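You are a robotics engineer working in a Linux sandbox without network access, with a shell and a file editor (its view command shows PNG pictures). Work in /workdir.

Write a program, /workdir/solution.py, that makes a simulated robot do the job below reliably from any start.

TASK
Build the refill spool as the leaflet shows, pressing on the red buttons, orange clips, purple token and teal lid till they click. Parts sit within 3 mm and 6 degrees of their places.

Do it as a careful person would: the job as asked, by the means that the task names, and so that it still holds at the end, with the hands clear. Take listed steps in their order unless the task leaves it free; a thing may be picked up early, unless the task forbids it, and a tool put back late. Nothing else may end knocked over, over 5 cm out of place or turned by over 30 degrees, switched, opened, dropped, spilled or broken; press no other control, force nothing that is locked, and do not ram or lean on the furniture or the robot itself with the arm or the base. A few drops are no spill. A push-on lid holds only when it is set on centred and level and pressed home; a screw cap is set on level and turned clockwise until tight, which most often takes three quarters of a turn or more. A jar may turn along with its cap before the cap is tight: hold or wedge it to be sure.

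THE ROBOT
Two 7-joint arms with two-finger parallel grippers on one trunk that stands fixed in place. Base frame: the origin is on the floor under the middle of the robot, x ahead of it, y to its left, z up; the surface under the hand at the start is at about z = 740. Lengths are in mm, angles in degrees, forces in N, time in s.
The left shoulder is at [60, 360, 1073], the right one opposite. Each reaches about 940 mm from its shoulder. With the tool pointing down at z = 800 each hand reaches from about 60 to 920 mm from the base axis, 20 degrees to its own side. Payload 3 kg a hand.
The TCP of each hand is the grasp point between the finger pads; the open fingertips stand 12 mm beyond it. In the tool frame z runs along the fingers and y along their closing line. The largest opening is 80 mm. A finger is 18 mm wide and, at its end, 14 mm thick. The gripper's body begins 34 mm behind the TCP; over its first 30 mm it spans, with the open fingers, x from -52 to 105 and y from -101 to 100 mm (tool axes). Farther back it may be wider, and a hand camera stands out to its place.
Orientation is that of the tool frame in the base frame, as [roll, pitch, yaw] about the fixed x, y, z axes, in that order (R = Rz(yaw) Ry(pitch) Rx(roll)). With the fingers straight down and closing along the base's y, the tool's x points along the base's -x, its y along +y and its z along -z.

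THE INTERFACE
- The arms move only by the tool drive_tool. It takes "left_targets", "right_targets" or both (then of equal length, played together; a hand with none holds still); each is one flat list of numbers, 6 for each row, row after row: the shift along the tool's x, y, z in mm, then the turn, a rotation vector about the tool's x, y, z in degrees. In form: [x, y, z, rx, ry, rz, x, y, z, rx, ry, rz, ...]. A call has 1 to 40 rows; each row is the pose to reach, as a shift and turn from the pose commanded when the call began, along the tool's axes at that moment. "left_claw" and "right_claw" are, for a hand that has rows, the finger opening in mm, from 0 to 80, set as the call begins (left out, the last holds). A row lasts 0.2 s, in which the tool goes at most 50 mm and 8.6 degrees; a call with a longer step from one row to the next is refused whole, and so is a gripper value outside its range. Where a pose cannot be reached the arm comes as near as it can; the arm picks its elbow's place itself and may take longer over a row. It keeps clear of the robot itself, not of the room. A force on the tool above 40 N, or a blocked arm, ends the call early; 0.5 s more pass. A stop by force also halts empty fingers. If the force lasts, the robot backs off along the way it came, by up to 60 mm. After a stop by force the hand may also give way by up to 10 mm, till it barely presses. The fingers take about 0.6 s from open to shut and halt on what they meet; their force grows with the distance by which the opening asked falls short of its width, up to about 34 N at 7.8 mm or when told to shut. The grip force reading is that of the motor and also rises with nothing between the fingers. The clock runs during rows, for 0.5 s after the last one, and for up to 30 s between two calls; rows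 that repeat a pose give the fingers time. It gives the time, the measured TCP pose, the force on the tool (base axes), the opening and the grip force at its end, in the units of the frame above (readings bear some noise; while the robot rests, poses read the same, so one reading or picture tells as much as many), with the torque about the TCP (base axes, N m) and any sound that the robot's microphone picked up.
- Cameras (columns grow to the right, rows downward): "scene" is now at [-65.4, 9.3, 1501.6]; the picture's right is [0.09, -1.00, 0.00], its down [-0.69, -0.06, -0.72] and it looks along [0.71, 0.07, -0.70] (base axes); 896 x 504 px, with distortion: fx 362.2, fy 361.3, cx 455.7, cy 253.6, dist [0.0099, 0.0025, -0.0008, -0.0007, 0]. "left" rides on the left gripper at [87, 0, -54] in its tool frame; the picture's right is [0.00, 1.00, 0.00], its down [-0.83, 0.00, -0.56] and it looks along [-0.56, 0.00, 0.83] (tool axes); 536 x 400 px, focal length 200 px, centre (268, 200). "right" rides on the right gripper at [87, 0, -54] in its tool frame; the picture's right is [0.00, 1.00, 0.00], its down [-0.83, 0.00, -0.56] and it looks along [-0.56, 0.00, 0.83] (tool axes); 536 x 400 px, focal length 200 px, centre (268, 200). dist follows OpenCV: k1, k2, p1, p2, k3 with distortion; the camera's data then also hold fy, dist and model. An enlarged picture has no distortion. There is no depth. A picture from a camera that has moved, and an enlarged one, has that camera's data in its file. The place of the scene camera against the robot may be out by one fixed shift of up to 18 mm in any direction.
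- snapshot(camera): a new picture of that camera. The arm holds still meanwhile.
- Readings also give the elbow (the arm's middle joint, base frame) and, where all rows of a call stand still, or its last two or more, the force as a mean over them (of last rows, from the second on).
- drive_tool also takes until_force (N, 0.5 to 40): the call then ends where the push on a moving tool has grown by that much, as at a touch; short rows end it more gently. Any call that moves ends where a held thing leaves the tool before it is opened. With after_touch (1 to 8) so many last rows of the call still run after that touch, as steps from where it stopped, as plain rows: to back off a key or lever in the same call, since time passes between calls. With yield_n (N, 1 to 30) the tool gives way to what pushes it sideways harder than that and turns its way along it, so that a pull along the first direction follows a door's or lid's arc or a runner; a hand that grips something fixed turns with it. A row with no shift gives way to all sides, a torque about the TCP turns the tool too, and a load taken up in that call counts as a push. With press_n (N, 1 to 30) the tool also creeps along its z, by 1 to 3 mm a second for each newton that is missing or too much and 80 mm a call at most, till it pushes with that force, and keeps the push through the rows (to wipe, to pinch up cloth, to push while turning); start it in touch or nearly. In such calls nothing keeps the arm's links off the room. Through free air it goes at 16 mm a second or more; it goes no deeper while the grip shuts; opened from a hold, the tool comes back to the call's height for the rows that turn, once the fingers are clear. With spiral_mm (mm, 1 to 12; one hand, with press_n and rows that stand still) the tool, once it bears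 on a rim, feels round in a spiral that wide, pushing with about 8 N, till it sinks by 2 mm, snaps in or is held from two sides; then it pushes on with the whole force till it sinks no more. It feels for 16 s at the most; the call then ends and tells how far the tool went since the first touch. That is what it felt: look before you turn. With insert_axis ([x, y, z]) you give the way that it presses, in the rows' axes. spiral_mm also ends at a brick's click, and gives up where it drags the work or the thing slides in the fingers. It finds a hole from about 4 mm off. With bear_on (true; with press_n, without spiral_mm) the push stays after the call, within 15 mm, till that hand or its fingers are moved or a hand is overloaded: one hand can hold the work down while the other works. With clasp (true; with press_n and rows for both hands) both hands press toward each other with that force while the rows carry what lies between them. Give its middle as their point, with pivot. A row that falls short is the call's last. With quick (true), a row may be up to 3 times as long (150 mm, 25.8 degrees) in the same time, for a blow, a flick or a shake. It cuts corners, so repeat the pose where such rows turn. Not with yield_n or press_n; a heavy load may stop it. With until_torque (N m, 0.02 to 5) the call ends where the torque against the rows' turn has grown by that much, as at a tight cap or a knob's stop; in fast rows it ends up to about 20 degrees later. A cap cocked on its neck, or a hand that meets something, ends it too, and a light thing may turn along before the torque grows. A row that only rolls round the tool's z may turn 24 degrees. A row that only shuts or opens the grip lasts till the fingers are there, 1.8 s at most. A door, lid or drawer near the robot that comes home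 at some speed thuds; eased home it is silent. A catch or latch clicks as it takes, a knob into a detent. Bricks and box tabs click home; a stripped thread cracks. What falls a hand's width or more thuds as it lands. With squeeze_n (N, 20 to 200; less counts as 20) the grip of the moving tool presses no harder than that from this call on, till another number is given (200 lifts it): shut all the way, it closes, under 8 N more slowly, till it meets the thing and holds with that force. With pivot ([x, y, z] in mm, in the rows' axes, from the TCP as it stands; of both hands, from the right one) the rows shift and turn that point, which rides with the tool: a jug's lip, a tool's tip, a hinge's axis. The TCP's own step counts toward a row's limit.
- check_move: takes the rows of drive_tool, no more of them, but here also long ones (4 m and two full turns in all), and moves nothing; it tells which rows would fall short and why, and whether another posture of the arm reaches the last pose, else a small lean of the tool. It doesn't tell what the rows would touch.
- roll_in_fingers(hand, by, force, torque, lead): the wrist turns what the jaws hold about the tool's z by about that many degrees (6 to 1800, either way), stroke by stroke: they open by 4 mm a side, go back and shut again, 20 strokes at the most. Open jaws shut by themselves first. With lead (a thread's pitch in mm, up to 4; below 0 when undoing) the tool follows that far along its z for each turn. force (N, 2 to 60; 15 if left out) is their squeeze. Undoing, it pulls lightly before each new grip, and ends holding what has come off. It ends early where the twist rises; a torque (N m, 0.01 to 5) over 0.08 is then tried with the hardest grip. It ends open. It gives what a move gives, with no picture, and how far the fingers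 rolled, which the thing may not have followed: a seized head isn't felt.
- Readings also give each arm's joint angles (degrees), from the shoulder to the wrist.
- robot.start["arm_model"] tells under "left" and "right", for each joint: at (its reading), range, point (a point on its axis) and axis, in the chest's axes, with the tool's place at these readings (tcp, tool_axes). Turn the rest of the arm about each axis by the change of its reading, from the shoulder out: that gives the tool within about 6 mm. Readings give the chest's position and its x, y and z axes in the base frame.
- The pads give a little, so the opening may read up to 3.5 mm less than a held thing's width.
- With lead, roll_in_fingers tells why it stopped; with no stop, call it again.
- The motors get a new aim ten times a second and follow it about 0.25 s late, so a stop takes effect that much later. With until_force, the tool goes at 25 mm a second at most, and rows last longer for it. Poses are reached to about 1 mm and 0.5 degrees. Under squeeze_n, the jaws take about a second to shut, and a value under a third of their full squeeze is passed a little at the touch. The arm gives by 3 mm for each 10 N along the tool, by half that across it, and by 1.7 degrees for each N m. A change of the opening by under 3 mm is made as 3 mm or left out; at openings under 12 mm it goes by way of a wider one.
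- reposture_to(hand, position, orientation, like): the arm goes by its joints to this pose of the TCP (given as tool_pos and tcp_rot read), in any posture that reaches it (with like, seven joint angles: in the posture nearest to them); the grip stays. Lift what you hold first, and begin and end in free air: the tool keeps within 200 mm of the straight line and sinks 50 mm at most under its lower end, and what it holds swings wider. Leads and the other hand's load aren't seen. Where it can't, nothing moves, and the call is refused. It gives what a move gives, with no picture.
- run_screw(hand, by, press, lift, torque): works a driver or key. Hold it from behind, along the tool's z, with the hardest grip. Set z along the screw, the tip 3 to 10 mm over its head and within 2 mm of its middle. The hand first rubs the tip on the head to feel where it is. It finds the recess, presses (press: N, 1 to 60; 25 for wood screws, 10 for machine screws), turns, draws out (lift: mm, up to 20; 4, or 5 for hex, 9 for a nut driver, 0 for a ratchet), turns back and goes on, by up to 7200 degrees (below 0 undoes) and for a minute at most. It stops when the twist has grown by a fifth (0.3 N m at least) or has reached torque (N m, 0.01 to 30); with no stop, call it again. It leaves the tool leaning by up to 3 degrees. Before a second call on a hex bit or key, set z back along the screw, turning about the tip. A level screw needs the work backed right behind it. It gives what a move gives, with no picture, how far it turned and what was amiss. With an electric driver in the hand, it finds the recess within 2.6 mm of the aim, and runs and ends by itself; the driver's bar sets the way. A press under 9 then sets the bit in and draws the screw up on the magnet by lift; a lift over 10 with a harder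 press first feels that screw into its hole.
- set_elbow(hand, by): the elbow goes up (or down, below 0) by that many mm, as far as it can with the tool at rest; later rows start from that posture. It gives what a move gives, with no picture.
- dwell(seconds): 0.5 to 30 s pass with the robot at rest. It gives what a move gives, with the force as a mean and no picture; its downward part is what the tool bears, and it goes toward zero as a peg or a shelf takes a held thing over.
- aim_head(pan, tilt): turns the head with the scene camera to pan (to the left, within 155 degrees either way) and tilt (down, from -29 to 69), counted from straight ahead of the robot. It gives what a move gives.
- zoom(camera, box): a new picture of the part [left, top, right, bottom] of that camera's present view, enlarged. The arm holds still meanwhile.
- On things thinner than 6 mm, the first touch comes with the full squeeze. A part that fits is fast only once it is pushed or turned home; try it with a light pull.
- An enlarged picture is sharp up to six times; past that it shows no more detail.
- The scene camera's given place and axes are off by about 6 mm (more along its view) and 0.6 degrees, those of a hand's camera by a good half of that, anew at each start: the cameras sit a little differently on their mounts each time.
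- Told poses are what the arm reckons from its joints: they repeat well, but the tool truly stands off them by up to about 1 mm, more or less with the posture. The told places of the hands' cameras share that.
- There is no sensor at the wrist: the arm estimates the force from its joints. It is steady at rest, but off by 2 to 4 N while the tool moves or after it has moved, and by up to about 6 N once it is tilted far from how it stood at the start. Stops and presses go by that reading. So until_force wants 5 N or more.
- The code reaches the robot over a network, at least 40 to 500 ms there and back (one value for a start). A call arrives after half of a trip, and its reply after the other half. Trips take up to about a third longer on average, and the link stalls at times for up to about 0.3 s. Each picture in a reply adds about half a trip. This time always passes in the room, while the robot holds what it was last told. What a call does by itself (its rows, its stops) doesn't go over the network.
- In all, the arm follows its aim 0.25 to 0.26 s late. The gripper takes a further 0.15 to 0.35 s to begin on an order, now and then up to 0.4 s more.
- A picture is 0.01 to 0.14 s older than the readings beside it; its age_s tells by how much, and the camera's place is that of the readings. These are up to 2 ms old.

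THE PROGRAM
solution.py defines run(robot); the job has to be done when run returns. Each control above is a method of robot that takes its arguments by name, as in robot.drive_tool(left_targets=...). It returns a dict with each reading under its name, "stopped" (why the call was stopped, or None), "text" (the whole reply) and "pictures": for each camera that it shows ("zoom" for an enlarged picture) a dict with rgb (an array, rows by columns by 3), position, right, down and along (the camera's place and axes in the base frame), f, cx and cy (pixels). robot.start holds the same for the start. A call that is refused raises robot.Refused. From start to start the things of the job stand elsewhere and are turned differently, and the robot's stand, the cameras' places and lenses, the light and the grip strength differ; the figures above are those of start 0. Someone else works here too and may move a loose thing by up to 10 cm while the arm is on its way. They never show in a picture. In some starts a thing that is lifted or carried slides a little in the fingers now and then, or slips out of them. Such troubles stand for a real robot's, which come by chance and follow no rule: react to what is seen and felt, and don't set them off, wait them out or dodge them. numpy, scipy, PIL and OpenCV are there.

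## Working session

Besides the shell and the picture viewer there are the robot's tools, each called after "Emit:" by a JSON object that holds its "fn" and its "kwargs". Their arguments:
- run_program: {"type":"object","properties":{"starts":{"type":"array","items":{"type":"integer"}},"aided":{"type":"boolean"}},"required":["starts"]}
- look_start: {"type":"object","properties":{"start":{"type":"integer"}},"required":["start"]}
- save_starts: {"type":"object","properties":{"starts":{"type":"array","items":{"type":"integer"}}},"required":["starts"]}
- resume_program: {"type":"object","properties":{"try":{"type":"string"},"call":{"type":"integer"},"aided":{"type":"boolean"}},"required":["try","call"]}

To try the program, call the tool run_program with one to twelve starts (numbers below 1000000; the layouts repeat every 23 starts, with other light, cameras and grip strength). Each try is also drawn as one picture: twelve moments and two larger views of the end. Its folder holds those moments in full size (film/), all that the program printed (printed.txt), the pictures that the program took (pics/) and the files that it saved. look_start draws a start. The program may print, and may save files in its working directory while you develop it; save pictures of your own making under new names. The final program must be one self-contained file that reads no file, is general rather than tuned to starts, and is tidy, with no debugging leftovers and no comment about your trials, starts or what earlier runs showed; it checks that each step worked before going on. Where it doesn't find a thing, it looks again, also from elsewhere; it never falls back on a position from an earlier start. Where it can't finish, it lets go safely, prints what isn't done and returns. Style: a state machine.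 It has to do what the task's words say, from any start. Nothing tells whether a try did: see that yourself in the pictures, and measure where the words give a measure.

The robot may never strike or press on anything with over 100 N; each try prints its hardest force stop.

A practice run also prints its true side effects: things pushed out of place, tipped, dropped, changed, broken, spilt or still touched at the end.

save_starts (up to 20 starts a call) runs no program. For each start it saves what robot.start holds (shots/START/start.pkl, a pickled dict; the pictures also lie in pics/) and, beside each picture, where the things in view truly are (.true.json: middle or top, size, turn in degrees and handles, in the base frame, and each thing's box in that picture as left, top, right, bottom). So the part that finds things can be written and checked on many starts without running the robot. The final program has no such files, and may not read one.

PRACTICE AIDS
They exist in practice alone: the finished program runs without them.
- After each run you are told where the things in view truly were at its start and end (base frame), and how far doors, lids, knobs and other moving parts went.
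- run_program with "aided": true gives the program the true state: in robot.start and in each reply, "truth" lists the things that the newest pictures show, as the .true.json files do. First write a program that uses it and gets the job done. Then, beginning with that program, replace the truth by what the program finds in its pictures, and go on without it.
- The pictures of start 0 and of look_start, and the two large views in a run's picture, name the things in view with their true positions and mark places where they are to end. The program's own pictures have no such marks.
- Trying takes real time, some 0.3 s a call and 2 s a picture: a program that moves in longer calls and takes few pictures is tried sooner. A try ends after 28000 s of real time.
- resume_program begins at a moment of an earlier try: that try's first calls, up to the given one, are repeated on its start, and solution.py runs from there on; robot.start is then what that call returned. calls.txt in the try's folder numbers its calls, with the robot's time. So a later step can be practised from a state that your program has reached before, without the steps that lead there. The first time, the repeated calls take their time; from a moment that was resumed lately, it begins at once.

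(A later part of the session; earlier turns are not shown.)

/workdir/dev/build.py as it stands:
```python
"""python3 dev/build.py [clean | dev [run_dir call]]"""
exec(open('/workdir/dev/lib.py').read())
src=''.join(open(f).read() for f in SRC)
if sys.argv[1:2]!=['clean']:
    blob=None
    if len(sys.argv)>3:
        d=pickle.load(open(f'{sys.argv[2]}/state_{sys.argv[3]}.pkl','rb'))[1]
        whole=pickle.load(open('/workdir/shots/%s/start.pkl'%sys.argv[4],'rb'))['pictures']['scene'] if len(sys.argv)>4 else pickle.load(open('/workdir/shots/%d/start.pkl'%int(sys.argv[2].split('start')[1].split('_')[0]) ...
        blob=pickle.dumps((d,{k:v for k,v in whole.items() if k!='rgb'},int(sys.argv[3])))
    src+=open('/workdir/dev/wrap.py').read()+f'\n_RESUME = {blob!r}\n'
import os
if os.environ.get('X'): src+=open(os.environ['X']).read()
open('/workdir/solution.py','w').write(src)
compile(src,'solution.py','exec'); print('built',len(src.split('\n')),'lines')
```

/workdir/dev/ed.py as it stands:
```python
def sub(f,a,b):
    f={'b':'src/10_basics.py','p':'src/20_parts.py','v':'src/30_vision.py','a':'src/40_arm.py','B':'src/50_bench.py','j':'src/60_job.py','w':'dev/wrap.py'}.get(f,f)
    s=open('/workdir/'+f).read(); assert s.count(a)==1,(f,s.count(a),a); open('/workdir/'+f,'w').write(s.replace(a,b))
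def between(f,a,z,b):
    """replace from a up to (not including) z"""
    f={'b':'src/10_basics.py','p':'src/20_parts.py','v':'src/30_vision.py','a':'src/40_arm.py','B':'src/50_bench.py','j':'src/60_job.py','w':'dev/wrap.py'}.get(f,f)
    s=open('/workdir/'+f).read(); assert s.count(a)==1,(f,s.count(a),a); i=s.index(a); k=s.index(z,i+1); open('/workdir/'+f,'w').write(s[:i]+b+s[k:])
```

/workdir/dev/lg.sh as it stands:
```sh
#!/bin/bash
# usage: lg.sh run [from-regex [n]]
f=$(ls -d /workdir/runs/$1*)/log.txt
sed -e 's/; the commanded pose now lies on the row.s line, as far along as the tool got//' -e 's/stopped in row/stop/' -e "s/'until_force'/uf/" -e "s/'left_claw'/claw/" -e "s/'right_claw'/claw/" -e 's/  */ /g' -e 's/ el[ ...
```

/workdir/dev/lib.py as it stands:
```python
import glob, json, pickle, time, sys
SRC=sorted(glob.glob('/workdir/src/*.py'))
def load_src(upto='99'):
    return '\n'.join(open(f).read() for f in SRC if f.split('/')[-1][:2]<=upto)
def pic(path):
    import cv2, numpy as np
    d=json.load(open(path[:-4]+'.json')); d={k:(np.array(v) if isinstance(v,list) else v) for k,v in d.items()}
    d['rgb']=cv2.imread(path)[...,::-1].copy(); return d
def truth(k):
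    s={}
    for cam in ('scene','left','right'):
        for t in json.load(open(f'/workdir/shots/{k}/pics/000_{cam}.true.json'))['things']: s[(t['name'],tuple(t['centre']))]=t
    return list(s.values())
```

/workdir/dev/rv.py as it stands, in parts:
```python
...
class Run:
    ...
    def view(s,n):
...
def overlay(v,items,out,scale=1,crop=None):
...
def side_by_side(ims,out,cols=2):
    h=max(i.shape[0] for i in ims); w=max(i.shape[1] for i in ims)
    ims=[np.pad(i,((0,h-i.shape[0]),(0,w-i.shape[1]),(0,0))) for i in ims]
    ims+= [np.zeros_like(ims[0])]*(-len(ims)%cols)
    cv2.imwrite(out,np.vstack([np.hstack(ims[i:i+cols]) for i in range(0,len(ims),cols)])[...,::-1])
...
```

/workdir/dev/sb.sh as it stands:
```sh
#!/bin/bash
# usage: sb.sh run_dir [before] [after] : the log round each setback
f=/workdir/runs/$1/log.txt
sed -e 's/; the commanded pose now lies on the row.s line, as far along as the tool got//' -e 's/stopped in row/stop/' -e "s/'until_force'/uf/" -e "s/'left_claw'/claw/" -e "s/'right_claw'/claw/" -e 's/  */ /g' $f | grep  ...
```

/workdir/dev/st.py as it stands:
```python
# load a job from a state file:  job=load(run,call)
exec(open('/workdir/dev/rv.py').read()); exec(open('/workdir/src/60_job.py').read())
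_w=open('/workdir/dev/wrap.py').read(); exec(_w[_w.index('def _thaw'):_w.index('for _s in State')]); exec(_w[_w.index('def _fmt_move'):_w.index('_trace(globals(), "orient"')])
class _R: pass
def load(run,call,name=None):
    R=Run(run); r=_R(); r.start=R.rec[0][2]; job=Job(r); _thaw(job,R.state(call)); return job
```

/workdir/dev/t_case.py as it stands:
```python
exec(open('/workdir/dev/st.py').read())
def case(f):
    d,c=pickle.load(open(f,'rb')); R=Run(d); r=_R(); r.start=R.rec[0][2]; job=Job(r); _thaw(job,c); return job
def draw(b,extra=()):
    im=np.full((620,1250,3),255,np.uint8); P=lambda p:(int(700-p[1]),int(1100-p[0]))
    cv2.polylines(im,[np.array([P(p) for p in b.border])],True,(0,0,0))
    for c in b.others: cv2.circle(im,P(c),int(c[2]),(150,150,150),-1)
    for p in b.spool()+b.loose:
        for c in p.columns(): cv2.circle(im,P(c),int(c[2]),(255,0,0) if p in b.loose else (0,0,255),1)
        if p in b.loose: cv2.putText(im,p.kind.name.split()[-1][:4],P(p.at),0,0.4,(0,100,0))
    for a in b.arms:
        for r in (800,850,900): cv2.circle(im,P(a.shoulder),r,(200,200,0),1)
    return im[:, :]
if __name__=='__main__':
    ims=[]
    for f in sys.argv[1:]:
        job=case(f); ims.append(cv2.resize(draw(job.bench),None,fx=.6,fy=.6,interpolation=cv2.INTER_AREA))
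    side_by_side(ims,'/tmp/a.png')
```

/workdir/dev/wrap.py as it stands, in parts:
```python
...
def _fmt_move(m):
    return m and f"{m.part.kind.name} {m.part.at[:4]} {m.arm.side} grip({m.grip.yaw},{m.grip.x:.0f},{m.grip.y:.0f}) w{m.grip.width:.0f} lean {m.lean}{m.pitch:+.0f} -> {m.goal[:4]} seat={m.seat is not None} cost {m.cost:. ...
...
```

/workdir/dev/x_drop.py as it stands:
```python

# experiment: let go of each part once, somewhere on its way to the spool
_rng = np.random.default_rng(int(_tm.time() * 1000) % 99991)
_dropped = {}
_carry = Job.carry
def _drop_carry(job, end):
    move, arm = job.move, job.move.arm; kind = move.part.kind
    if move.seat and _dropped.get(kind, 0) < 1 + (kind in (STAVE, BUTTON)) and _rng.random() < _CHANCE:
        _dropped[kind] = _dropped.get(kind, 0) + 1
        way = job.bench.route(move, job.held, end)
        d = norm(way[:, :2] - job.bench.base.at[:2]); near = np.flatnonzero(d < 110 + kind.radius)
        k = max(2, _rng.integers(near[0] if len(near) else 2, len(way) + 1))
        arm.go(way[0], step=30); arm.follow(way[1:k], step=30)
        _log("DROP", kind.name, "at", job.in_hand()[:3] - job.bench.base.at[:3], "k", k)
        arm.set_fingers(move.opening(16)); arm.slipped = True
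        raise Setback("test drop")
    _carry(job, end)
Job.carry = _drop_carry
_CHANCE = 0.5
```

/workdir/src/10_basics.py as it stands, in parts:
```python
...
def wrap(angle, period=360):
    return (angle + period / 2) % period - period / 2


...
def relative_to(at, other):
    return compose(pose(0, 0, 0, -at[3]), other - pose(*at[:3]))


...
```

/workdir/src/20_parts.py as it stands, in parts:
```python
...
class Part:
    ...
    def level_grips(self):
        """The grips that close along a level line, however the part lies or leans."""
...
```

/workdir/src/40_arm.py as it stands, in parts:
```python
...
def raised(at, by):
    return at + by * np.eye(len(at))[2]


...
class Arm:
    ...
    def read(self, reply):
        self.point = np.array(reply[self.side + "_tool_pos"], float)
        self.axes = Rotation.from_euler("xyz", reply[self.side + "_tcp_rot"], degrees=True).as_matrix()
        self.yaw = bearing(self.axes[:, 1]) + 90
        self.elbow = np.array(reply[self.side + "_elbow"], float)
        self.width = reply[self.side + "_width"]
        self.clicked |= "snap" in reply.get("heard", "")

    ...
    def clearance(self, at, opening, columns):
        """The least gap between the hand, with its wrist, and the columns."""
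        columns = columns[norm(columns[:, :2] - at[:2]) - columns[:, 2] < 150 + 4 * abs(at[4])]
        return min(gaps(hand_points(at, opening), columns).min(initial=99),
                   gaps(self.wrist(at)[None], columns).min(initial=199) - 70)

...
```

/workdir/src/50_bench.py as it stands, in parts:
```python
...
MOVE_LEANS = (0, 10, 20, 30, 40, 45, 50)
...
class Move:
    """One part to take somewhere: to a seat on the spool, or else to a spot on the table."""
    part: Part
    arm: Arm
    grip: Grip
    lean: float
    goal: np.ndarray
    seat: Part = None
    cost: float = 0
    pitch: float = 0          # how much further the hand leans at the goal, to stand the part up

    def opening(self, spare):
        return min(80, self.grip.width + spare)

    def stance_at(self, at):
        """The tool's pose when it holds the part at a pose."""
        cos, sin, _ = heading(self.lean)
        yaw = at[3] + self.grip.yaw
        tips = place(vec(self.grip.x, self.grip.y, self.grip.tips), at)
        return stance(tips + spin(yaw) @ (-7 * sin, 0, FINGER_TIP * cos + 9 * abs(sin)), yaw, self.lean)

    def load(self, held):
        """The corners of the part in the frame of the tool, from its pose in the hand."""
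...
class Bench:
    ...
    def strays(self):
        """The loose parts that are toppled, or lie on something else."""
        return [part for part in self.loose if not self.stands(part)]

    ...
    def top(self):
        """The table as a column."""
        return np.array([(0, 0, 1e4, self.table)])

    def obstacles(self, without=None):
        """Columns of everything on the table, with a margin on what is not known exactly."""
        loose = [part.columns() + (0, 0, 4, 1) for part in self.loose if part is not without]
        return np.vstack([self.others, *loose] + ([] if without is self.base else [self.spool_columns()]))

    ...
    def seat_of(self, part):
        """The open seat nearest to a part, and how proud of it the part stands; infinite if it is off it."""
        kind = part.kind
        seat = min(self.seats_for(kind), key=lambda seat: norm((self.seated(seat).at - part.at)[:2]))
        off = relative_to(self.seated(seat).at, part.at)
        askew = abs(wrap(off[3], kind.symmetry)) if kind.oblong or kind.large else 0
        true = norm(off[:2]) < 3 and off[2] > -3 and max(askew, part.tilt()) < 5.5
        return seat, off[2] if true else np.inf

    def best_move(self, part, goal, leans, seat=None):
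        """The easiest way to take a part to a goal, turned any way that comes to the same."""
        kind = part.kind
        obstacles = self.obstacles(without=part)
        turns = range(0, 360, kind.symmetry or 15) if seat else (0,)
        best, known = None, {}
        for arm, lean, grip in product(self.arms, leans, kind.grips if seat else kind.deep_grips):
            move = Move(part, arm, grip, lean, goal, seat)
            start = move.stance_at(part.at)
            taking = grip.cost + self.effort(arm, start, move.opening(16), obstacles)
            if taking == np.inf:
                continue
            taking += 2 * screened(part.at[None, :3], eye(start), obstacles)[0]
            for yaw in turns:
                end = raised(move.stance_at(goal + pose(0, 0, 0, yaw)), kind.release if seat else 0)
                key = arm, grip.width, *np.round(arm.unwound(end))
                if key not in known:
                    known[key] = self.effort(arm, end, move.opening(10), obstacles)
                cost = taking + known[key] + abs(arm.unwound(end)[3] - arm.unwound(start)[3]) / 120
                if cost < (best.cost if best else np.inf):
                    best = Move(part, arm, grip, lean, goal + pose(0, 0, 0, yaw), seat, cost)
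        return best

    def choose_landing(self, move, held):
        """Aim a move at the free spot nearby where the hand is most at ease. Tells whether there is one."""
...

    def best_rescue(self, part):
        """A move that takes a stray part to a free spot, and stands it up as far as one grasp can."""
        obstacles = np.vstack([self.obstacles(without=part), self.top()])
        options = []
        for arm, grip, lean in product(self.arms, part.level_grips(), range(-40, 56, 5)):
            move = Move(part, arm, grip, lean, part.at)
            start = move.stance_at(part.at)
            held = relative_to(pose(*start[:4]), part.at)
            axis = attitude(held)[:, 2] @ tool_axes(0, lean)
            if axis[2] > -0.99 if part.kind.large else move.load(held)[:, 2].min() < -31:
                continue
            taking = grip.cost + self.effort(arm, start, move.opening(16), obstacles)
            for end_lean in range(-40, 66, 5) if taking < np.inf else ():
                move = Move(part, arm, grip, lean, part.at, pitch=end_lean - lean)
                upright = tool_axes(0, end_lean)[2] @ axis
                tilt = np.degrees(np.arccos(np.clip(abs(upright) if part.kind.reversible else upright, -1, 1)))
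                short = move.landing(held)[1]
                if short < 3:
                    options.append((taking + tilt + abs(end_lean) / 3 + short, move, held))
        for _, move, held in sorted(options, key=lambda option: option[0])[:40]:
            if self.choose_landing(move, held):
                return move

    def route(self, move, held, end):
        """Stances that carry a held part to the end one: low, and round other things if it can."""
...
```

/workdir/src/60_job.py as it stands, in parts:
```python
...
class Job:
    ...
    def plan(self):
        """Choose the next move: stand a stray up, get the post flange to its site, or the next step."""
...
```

View /tmp/a.png

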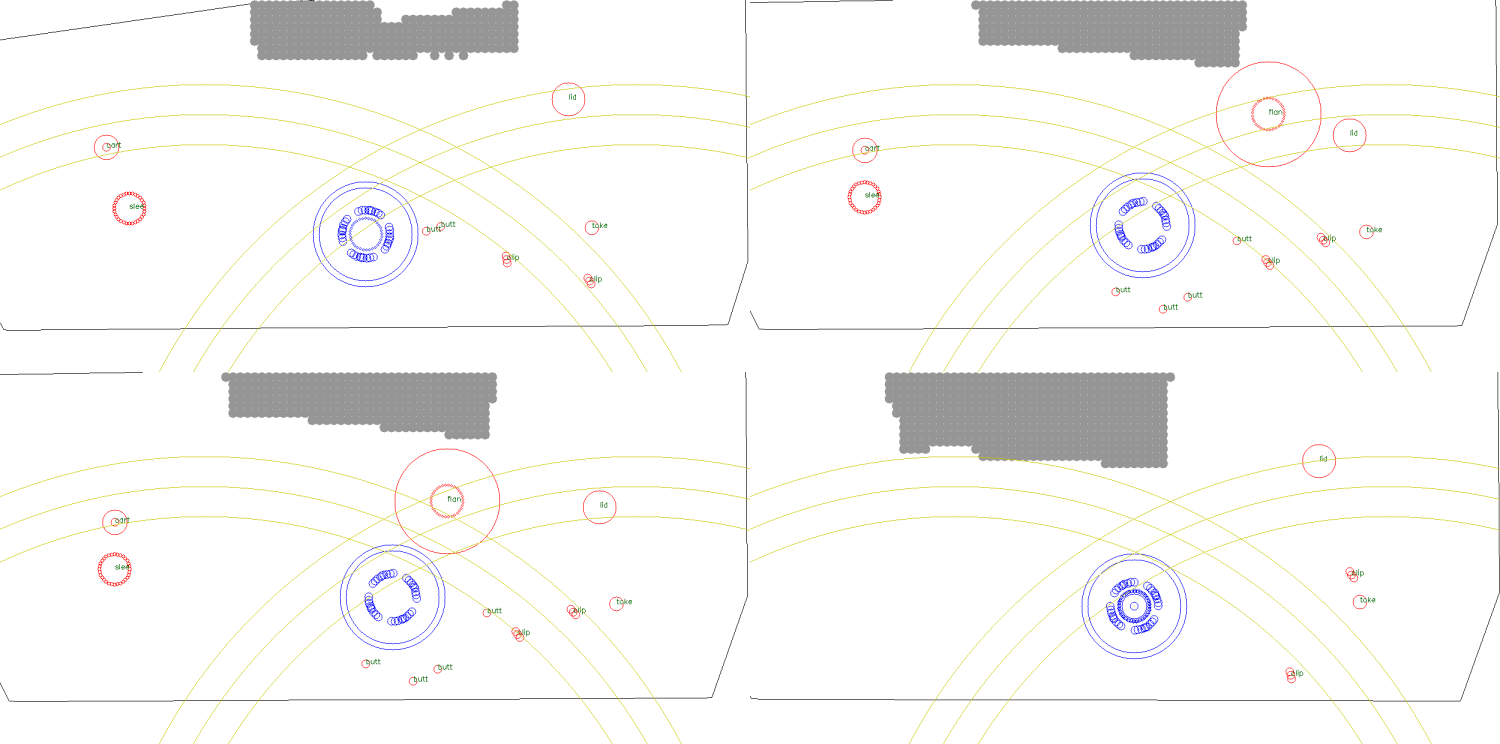

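```bash
cd /workdir; P="does not go" W=150 dev/sb.sh 025_start50 75 22 | awk 'NR<34 || NR>70'
```

```text
 #217 t392 l n0 {'hand': 'left', 'position': [380.0, 550.0, 1000.0], 'orientation': [180, 0, 180], 'like': [-12, -27, -20, 156, -12, 50, -22]} [380. 5
 locate: spool q1.00 [709.73 44.39 740.5 -68.91] d [-0.17 0.83 0. -0.14] 
 leads: [[619.0, 357.0, 762.0], [871.0, 296.0, 763.0], [976.0, 215.0, 762.0]] 
 vantages: left [[645.0, 402.0, 912.0, 60.0, 0.0], [574.0, 383.0, 912.0, 150.0, 0.0], [593.0, 313.0, 912.0, 240.0, 0.0]] 
 #220 t397 l n19 {claw: 80.0} [645. 402.4 912.4] yaw60.4 F [-0.3 0.2 -0.3] w 80.0 el1346 
 #222 t401 l n16 {claw: 80.0} [574.2 383. 912.7] yaw150.0 F [ 0.1 2.7 -0.3] w 80.0 el1373 
 #224 t405 l n15 {claw: 80.0} [593.2 313.3 912.1] yaw-119.8 F [-0.6 1.3 -0.2] w 80.0 el1365 
 recognise: at [618.88 357.33 762.5 ] -> [620.99 355.8 740.43 300.35 -0.23 0.13] tilt 0 mid [619.64 358.28 763.32] q [np.float64(0.92), np.float64(0.7
== survey #225 t405 
 #226 t411 l n11 [379.8 549.8 999.7] yaw-179.8 F [-1.6 0.3 -0.1] w 80.0 el1364 
 #227 t413 l n0 {'hand': 'left', 'position': [380.0, 550.0, 1000.0], 'orientation': [180, 0, 180], 'like': [-12, -27, -20, 156, -12, 50, -22]} [380.3 
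 locate: spool q1.00 [709.69 44.2 740.5 -68.93] d [-0.21 0.64 0. -0.16] 
== plan #229 t413 
 plan: State.PICK hub stave [620.65 354.18 740.5 300.81] left grip(90,-1,0) w15 lean 0+0 -> [747.18 58.04 744.5 21.23] seat=True cost 6.7 
== pick #229 t413 hub stave
 #230 t419 l n23 {claw: 31.0} [619.4 354.6 889.8] yaw30.6 F [-1.4 0.2 0.9] w 30.7 el1350 
 #231 t420 l n4 [619.5 355.2 851.3] yaw30.6 F [-0.5 1.7 0.6] w 30.7 el1335 
 locate: hub stave q0.83 [620.36 355.36 740.5 300.09] d [-0.29 1.18 0. -0.72] 
 #233 t422 l n4 [619.4 355.4 810. ] yaw30.2 F [-2.2 2. 1.7] w 30.7 el1315 
 refine: hub stave q0.84 [620.89 355.75 740.5 301. 0. 0. ] d [0.53 0.39 0. 0.91 0. 0. ] 
 #235 t424 l n9 {uf: 8} [619.2 355.4 776.4] yaw30.2 F [-2.3 1.5 0.8] w 30.7 el1297 
 #236 t425 l n1 {claw: 0.0} [619.2 355.4 776.5] yaw30.2 F [-2.4 1.8 0.7] w 15.2 el1297 
 refine: hub stave q0.44 [ 2.48 -0.39 -35.13 -87.42 0. -0.41] d [ 1.5 0.21 0.87 2.58 0. -0.41] 
== fit #237 t425 hub stave
 route: lift [15. 15. 15. 15. 15. 15. 40. 77. 80.] len 337 of 325 
 #238 t427 l n4 [619.3 355.4 791.9] yaw30.2 F [-0.5 -0.3 0.1] w 15.2 el1306 
 #239 t432 l n21 [745.9 56.7 856.4] yaw110.9 F [-0.9 2.4 -0.5] w 15.2 el1201 
 stayed: q0.36
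 stayed: q0.25
 locate: spool q0.94 [709.73 43.52 740.5 -68.77] d [-0.17 -0.04 0. 0. ] 
 #242 t434 l n4 [747.1 56.7 856.3] yaw110.9 F [-0.9 1.9 -0.2] w 15.2 el1200 
 #243 t435 l n4 [746.8 57.1 842.6] yaw110.9 F [-2.1 2.5 0.5] w 15.2 el1193 
 #244 t439 l n33 {uf: 10} [746.5 57. 823.1] yaw111.4 F [-1.2 0.4 0.4] w 15.1 el1184 stop 15 (left hand): FORCE
 #282 t507 l n4 [745.7 55.6 826.7] yaw110.9 F [-1.4 1.7 0.1] w 15.1 el1190 
 #283 t508 l n4 [747.6 55.5 842.1] yaw111.0 F [-0.4 1.9 -0.7] w 15.1 el1195 
 #284 t512 l n33 {uf: 10} [748.4 54.9 824.4] yaw111.0 F [-1. 0.3 0. ] w 15.1 el1185 stop 13 (left hand): FORCE
 #285 t513 l n24 {uf: 10} [748.4 54.9 824.4] yaw111.0 F [-1. 0.4 0.5] w 15.1 el1185 stop 5 (left hand): FORCE
 #286 t514 l n4 [748.4 54.9 828.8] yaw111.0 F [-0.3 1.2 0.7] w 15.1 el1188 
 SETBACK the hub stave does not go into its place
== recover #286 t514 hub stave
 #287 t515 r n0 {'seconds': 0.5} [ 380.6 -549.9 1000.2] yaw-179.8 F [-1.1 -0.7 -0.2] w 25.0 el1392 
 #288 t516 r n0 {'seconds': 0.5} [ 380.6 -549.9 1000.2] yaw-179.8 F [-1.1 -0.7 -0.2] w 25.0 el1392 
== set_down #288 t516 hub stave
 route: lift [77. 77. 33. 15. 15. 15. 15. 15. 15.] len 359 of 323 
 #289 t518 l n5 [748.2 55.1 853.7] yaw111.0 F [-1. 1.6 2.1] w 15.1 el1201 
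 #290 t524 l n23 [618.2 351.2 792.9] yaw30.4 F [-0.3 1. -0.1] w 15.1 el1308 
 #291 t526 l n8 {uf: 8} [620.4 351.4 777.4] yaw30.4 F [-1.8 0.6 -0.2] w 15.1 el1298 
 #292 t527 l n1 {claw: 25.0} [620.4 351.4 777.4] yaw30.4 F [-1.7 0.5 0. ] w 25.1 el1298 
 #293 t528 l n5 [620. 351.1 817.2] yaw30.4 F [-1.3 1.8 1.3] w 25.1 el1320 
== survey #293 t528 hub stave
 #294 t530 l n5 [619.8 350.9 891.4] yaw30.4 F [-0.3 1.2 -1.2] w 25.1 el1351 
 #295 t535 l n23 [ 379.2 549. 1000.6] yaw179.9 F [-0.4 0.8 1.5] w 25.1 el1392 
 locate: spool q1.00 [708.9 44.64 740.5 -68.46] d [-0.83 1.12 0. 0.31] 
== plan #297 t535 
 plan: State.PICK hub stave [622.3 349.81 740.5 -53.5 ] left grip(90,-1,0) w15 lean 0+0 -> [747.02 58.01 744.5 21.23] seat=True cost 9.5 
== pick #297 t535 hub stave
 #298 t541 l n23 {claw: 31.0} [622.7 350.3 890.3] yaw36.8 F [-2.1 2. 0.8] w 31.1 el1349 
 #299 t542 l n4 [621.9 350.1 851.9] yaw36.8 F [-1.9 1.9 1.1] w 31.1 el1335 
 locate: hub stave q0.81 [622.36 351.4 740.5 -54.23] d [ 0.06 1.6 0. -0.72] 
 #301 t544 l n4 [622.3 352. 810.6] yaw35.9 F [-0.7 0.9 1.1] w 31.1 el1316 
 refine: hub stave q0.85 [622.68 351.59 740.5 -53.44 0. 0. ] d [0.31 0.19 0. 0.79 0. 0. ] 
```

```bash
cd /workdir; W=130 dev/lg.sh 025_start50 "#243 t435" 45 | grep FORCE | cut -c1-100; W=150 dev/lg.sh 025_start50 "#301 t544" 22; cat > /tmp/t.py <<'E'
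exec(open('/workdir/dev/st.py').read())
R=Run('025_start50')
zs=[n for n in range(230,310) if R.rec[n][0]=='zoom' and R.rec[n][1]['camera']!='scene']; print(zs)
side_by_side([overlay(R.view(n),[],None) for n in zs if n in (237,240,305,308,241,234)],'/tmp/a.png',3)
E
python3 /tmp/t.py
```

```text
 #244 t439 l n33 {uf: 10} [746.5 57. 823.1] yaw111.4 F [-1.2 0.4 0.4] w 15.1 stop 15 (left hand): FO
 #245 t440 l n23 {uf: 10} [746.5 57. 823.1] yaw111.4 F [-0.7 0.7 0. ] w 15.1 stop 4 (left hand): FOR
 #248 t446 l n33 {uf: 10} [747.1 56.7 822.6] yaw111.4 F [0.2 0.8 1.8] w 15.1 stop 14 (left hand): FO
 #249 t448 l n23 {uf: 10} [747.2 56.6 822.5] yaw111.3 F [0.2 1.4 1.3] w 15.1 stop 4 (left hand): FOR
 #252 t454 l n33 {uf: 10} [747. 57.3 822.6] yaw111.3 F [-1.1 0.9 0.1] w 15.1 stop 14 (left hand): FO
 #253 t455 l n23 {uf: 10} [747. 57.3 822.6] yaw111.3 F [-1.1 0.7 0.7] w 15.1 stop 4 (left hand): FOR
 #256 t461 l n33 {uf: 10} [746.1 56.9 822.5] yaw111.3 F [-0.4 1.5 0.2] w 15.1 stop 14 (left hand): F
 #257 t463 l n23 {uf: 10} [746.1 56.8 822.4] yaw111.3 F [-0.1 1.7 -0.3] w 15.1 stop 4 (left hand): F
 #260 t469 l n33 {uf: 10} [746.7 55.8 822.4] yaw111.3 F [-0.5 0.9 -0.3] w 15.1 stop 14 (left hand): 
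 #261 t470 l n23 {uf: 10} [746.7 55.7 822.4] yaw111.3 F [ 0.4 0.9 -0.4] w 15.1 stop 4 (left hand): F
 #264 t475 l n33 {uf: 10} [749.7 56.9 838.7] yaw111.3 F [-2.2 1. -0.3] w 15.1 stop 7 (left hand): FO
 #265 t476 l n31 {uf: 10} [749.4 56.3 838.7] yaw111.3 F [-1. 0.4 0.2] w 15.1 stop 5 (left hand): FOR
 #268 t481 l n33 {uf: 10} [748.3 58.3 838.7] yaw111.3 F [0.5 1.3 1. ] w 15.1 stop 6 (left hand): FOR
 #269 t483 l n31 {uf: 10} [748.4 58.6 838.7] yaw111.3 F [1. 0.4 0.8] w 15.1 stop 5 (left hand): FORC
 #272 t489 l n33 {uf: 10} [746.6 57.9 822.5] yaw111.1 F [-1. -0.4 0.9] w 15.1 stop 15 (left hand): F
 #273 t490 l n23 {uf: 10} [746.4 58.4 822.2] yaw111.0 F [-1.6 0.5 1.5] w 15.1 stop 5 (left hand): FO
 #276 t497 l n33 {uf: 10} [745.1 56.9 822.2] yaw111.0 F [-1.2 0.7 2. ] w 15.1 stop 14 (left hand): F
 #277 t498 l n23 {uf: 10} [745.1 56.8 822.2] yaw111.0 F [-0.8 0. 1.8] w 15.1 stop 4 (left hand): FOR
 #280 t504 l n33 {uf: 10} [745.4 55.9 822.3] yaw111.0 F [-2. 1. 1.] w 15.1 stop 13 (left hand): FORC
 #281 t505 l n23 {uf: 10} [745.6 55.8 822.3] yaw110.9 F [-1.1 0.9 1.2] w 15.1 stop 4 (left hand): FO
 #284 t512 l n33 {uf: 10} [748.4 54.9 824.4] yaw111.0 F [-1. 0.3 0. ] w 15.1 stop 13 (left hand): FO
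 #285 t513 l n24 {uf: 10} [748.4 54.9 824.4] yaw111.0 F [-1. 0.4 0.5] w 15.1 stop 5 (left hand): FOR
 #301 t544 l n4 [622.3 352. 810.6] yaw35.9 F [-0.7 0.9 1.1] w 31.1 
 refine: hub stave q0.85 [622.68 351.59 740.5 -53.44 0. 0. ] d [0.31 0.19 0. 0.79 0. 0. ] 
 #303 t546 l n9 {uf: 8} [622.7 352. 776.4] yaw36.0 F [0.2 0.3 0.1] w 31.1 
 #304 t547 l n1 {claw: 0.0} [622.6 352. 776.4] yaw36.0 F [0.1 0.4 0.1] w 15.5 
 refine: hub stave q0.62 [ -0.82 -0.72 -35.55 -90.52 0. -0.32] d [-0.28 -0.12 0.35 -0.52 0. -0.32] 
== fit #305 t547 hub stave
 route: lift [15. 15. 15. 15. 15. 15. 41. 77. 80.] len 331 of 319 
 #306 t549 l n4 [622.4 352.6 791.5] yaw36.0 F [-0.7 1.7 0.4] w 15.5 
 #307 t554 l n21 [745.8 57.9 856.6] yaw111.0 F [-2. 2.2 0.5] w 15.5 
 stayed: q0.62
 stayed: q0.57
 locate: spool q0.92 [708.77 43.88 740.5 -68.26] d [-0.96 0.35 0. 0.51] 
 #310 t556 l n4 [744.8 59.3 856.2] yaw112.0 F [-2.9 1.4 0.1] w 15.5 
 #311 t557 l n4 [745.7 59.1 842.6] yaw111.9 F [-1. 2.2 -0.5] w 15.5 
 #312 t564 l n33 {uf: 10} [745.2 58.9 780.6] yaw111.9 F [-2.3 1.7 6.7] w 15.5 
 #313 t566 l n1 {claw: 25.0} [745. 58.9 780.5] yaw111.9 F [-0.6 0.6 0.6] w 25.5 
 #314 t567 l n5 [745. 58.9 817.1] yaw111.9 F [-1.4 1.7 -0.1] w 25.5 
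 fit: proud 0.2 
== check #314 t567 hub stave
 #315 t569 l n5 {claw: 80.0} [745.3 59.2 865.7] yaw111.9 F [-2. 1.3 -0.4] w 80.0 
 locate: spool q0.94 [708.28 43.48 740.5 -68.11] d [-0.49 -0.4 0. 0.15] 
 refine: hub stave q0.75 [744.96 58.67 744.5 22.59 0. 0. ] d [-0.43 0.28 0. 0.7 0. 0. ] 
[232, 234, 237, 240, 241, 300, 302, 305, 308, 309]
```

View /tmp/a.png

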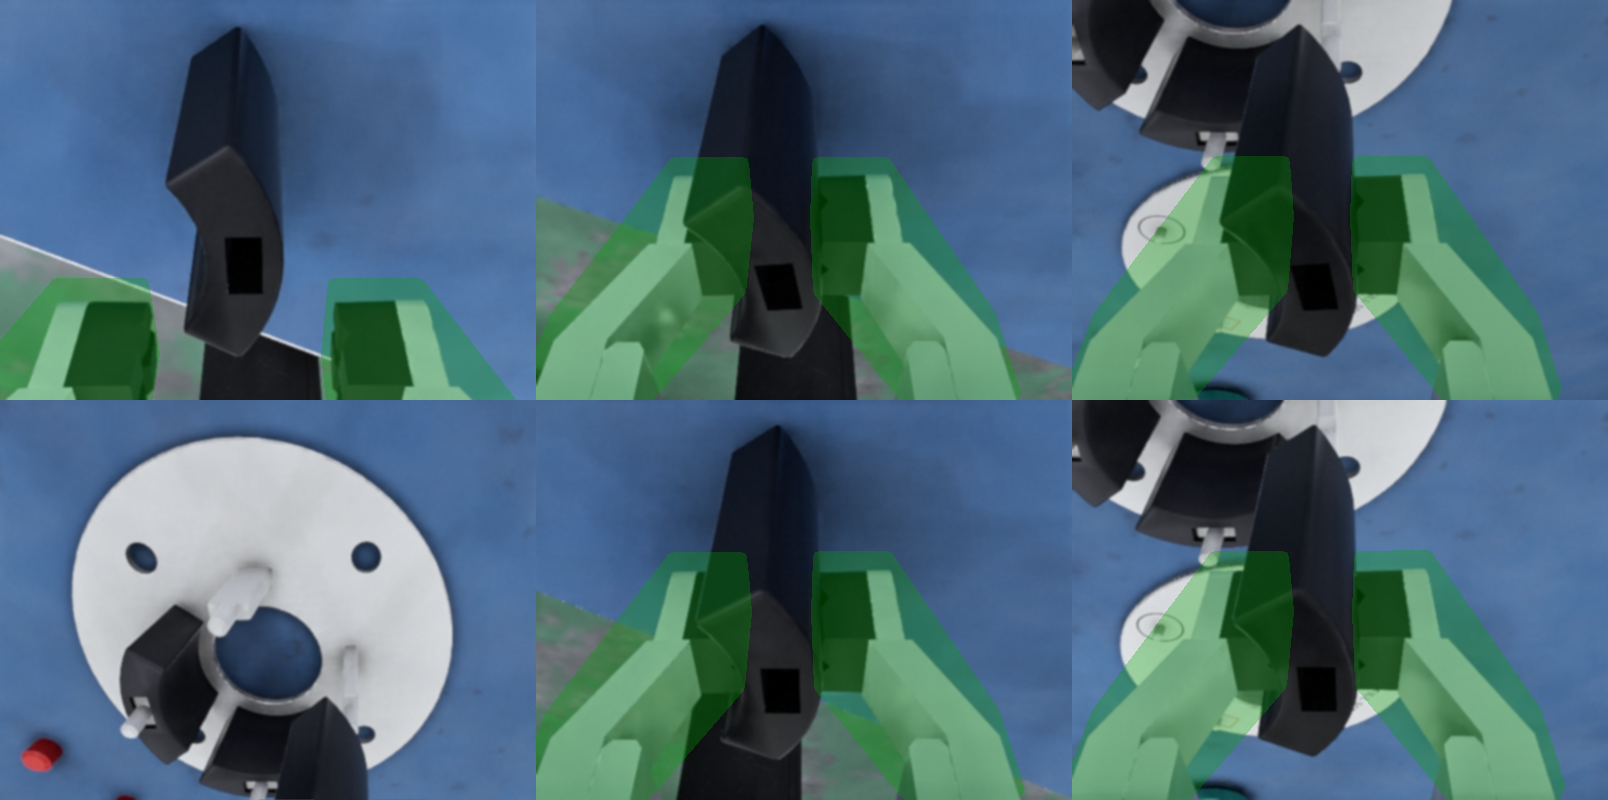

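```bash
cd /workdir; cat > dev/t_post.py <<'E'
exec(open('/workdir/dev/st.py').read())
job=load('025_start51',338); b=job.bench
s=b.strays()[0]
obst=np.vstack([b.obstacles(without=s),b.top()])
print(relative_to(b.base.at,s.at),[ (f.kind.name,f.at[:2]) for f in b.fitted[6:]])
for g in s.level_grips():
    res=[]
    for lean in range(-40,56,5):
        m=Move(s,b.arms[0],g,lean,s.at); st=m.stance_at(s.at)
        res.append([max(a.clearance(raised(st,up),m.opening(sp),obst) for a in b.arms[:1]) for sp,up in ((16,0),(8,0),(5,0),(8,4))])
    print(round(wrap(g.yaw+s.at[3]-b.base.at[3])),round(g.width),(st[2]).round(),np.max(res,0), np.arange(-40,56,5)[np.argmax(res,0)])
E
python3 dev/t_post.py
```

```text
[ 25.31  33.65  54.06 278.9    0.08  -0.54] [('lock button', array([40.,  0.]))]
-81 15 812.0 [-0.98 -0.49 -0.49  1.36] [ 40 -25  55  55]
-66 15 812.0 [-0.48 -0.25 -0.11  0.13] [ 10  -5  -5 -10]
-51 15 812.0 [-0.68 -0.39 -0.57 -0.22] [-35  35  10 -40]
-36 15 812.0 [-0.87  0.06 -1.1   0.35] [  5 -35 -30  45]
-21 15 812.0 [-0.17 -0.28 -0.33  0.35] [-40 -20  20  45]
-6 15 812.0 [ 0.24 -0.22 -0.23 -0.22] [-20  40 -30  40]
9 15 812.0 [-0.62  0.48  0.38  0.48] [50 50  0 50]
24 15 812.0 [0.47 1.99 1.99 4.22] [40 25 30 40]
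39 15 812.0 [1.01 1.99 1.99 4.55] [ 45  20 -40  45]
54 15 812.0 [0.8  0.74 0.62 3.78] [-25 -25 -25 -40]
69 15 812.0 [-0.22 -0.22 -0.22  1.6 ] [-40 -40 -40 -25]
84 15 812.0 [ 0.26 -0.22 -0.22  1.74] [45 40 40 30]
99 15 812.0 [-0.8  -0.49 -0.38 -0.31] [ 50  25  50 -40]
114 15 812.0 [-0.43 -0.25 -0.11  0.13] [40  5  5 10]
129 15 812.0 [-0.68 -0.39 -0.57  0.43] [ 35 -35 -10  55]
144 15 812.0 [-0.87  0.31 -0.82  0.43] [-5 50 50 55]
159 15 812.0 [-0.17 -0.04 -0.16  0.01] [40 55 50 55]
174 15 812.0 [ 0.24 -0.4  -0.23 -0.22] [ 20 -35  30  40]
-171 15 812.0 [-0.75  0.1   0.38  1.36] [25 35  0 55]
-156 15 812.0 [0.36 1.99 1.99 4.14] [ 40 -30 -30  40]
-141 15 812.0 [1.02 1.99 1.99 4.34] [ 45 -30 -30  40]
-126 15 812.0 [1.36 1.36 1.36 4.77] [55 55 55 50]
-111 15 812.0 [-0.15 -0.22 -0.22  1.6 ] [45 40 40 25]
-96 15 812.0 [-1.51 -1.51 -1.51  1.74] [-30 -30 -30 -30]
-81 15 812.0 [-0.98 -0.49 -0.49  1.36] [ 40 -25  55  55]
99 15 812.0 [-0.8  -0.49 -0.38 -0.31] [ 50  25  50 -40]
```

```bash
cd /workdir; cat > /tmp/e.py <<'E'
exec(open('/workdir/dev/ed.py').read())
sub('B','''    pitch: float = 0          # how much further the hand leans at the goal, to stand the part up

    def opening(self, spare):
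        return min(80, self.grip.width + spare)
''','''    pitch: float = 0          # how much further the hand leans at the goal, to stand the part up
    spare: float = 16         # how much wider than the part the fingers open to take it

    def opening(self, spare=None):
        return min(80, self.grip.width + (spare or self.spare))
''')
sub('B','''    def best_rescue(self, part):''','''    def best_rescue(self, part, spare=16):''')
sub('B','''            move = Move(part, arm, grip, lean, part.at)
            start''','''            move = Move(part, arm, grip, lean, part.at, spare=spare)
            start''')
sub('B','''                move = Move(part, arm, grip, lean, part.at, pitch=end_lean - lean)
''','''                move = replace(move, pitch=end_lean - lean)
''')
sub('B','''            if self.choose_landing(move, held):
                return move
''','''            if self.choose_landing(move, held):
                return move
        return self.best_rescue(part, spare - 5) if spare > 6 else None
''')
E
python3 /tmp/e.py; sed -i 's/opening(16)/opening()/' src/*.py dev/x_*.py; cat > /tmp/t.py <<'E'
exec(open('/workdir/dev/t_case.py').read().split("if __name__")[0])
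job=load('025_start51',338); t=time.time(); job.plan(); print(_fmt_move(job.move),job.move.spare,time.time()-t)
job=load('025_start48',356); t=time.time(); job.plan(); print(_fmt_move(job.move),job.move.spare,time.time()-t)
job=load('024_start30',136); t=time.time(); print(job.bench.best_rescue(job.bench.strays()[0]),time.time()-t)
job=case('/tmp/case_1_5_10_1.pkl')
for i in range(6):
    t=time.time(); job.plan(); m=job.move; b=job.bench; print(_fmt_move(job.move),job.move.spare,time.time()-t)
    if m.seat: b.loose.remove(m.part); b.seats.remove(m.seat); b.fitted.append(m.seat)
    else: m.part.at=m.goal
E
python3 /tmp/t.py
```

```text
lock button [737.44  57.78 795.36 180.  ] left grip(-420.00112128784775,-0,-0) w15 lean -15+0 -> [755.  240.  741.3 180. ] seat=False cost 0.0 11 2.7869184017181396
collar flange [ 868.02 -175.64  740.3   265.35] right grip(60,0,0) w58 lean 30+0 -> [ 815.   -180.    740.3   265.35] seat=False cost 23.5 16 3.6687214374542236
None 0.4124574661254883
lock button [722.54 -34.04 741.3    0.  ] right grip(285,0,0) w15 lean 0+0 -> [670.45  97.22 795.3   64.63] seat=True cost 6.4 16 0.2994086742401123
lock button [714.01 -10.82 741.3    0.  ] right grip(-90.00000000000001,0,0) w15 lean -15+0 -> [ 755.  -105.   741.3  330. ] seat=False cost 0.0 16 76.8895947933197
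lock button [ 755.  -105.   741.3  330. ] right grip(270,0,0) w15 lean 0+0 -> [ 710.  -105.   741.3  330. ] seat=False cost 0.0 16 3.8879637718200684
lock button [ 710.  -105.   741.3  330. ] left grip(165,0,0) w15 lean -6+0 -> [749.15  82.83 795.3    4.63] seat=True cost 9.3 16 0.26834893226623535
drier sleeve [752.65 484.25 741.3    0.  ] left grip(135,0,0) w56 lean 0+0 -> [709.8   90.02 755.3  -10.37] seat=True cost 2.2 16 0.0654761791229248
silica gel cartridge [854.76 522.95 741.3    0.  ] left grip(165,0,0) w14 lean -6+0 -> [709.8   90.02 758.8  -25.37] seat=True cost 6.9 16 0.10320496559143066
```

```bash
cd /workdir; cat > /tmp/e.py <<'E'
exec(open('/workdir/dev/ed.py').read())
sub('B','''        kind = part.kind
        for room in (25, 6):''','''        kind = part.kind
        if not self.best_move(part, part.at, MOVE_LEANS):
            return None
        for room in (25, 6):''')
E
python3 /tmp/e.py; python3 /tmp/t.py | cut -c1-160; X=dev/x_drop.py python3 dev/build.py dev
```

```text
lock button [737.44  57.78 795.36 180.  ] left grip(-420.00112128784775,-0,-0) w15 lean -15+0 -> [755.  240.  741.3 180. ] seat=False cost 0.0 11 2.736204862594
collar flange [ 868.02 -175.64  740.3   265.35] right grip(60,0,0) w58 lean 30+0 -> [ 815.   -180.    740.3   265.35] seat=False cost 23.5 16 3.934871196746826
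None 0.44333434104919434
lock button [722.54 -34.04 741.3    0.  ] right grip(285,0,0) w15 lean 0+0 -> [670.45  97.22 795.3   64.63] seat=True cost 6.4 16 0.31403088569641113
lock button [714.01 -10.82 741.3    0.  ] right grip(-90.00000000000001,0,0) w15 lean -15+0 -> [ 755.  -105.   741.3  330. ] seat=False cost 0.0 16 2.1289892196
lock button [ 755.  -105.   741.3  330. ] right grip(270,0,0) w15 lean 0+0 -> [ 710.  -105.   741.3  330. ] seat=False cost 0.0 16 4.42436671257019
lock button [ 710.  -105.   741.3  330. ] left grip(165,0,0) w15 lean -6+0 -> [749.15  82.83 795.3    4.63] seat=True cost 9.3 16 0.237440824508667
drier sleeve [752.65 484.25 741.3    0.  ] left grip(135,0,0) w56 lean 0+0 -> [709.8   90.02 755.3  -10.37] seat=True cost 2.2 16 0.06044578552246094
silica gel cartridge [854.76 522.95 741.3    0.  ] left grip(165,0,0) w14 lean -6+0 -> [709.8   90.02 758.8  -25.37] seat=True cost 6.9 16 0.09330630302429199
built 1972 lines
```

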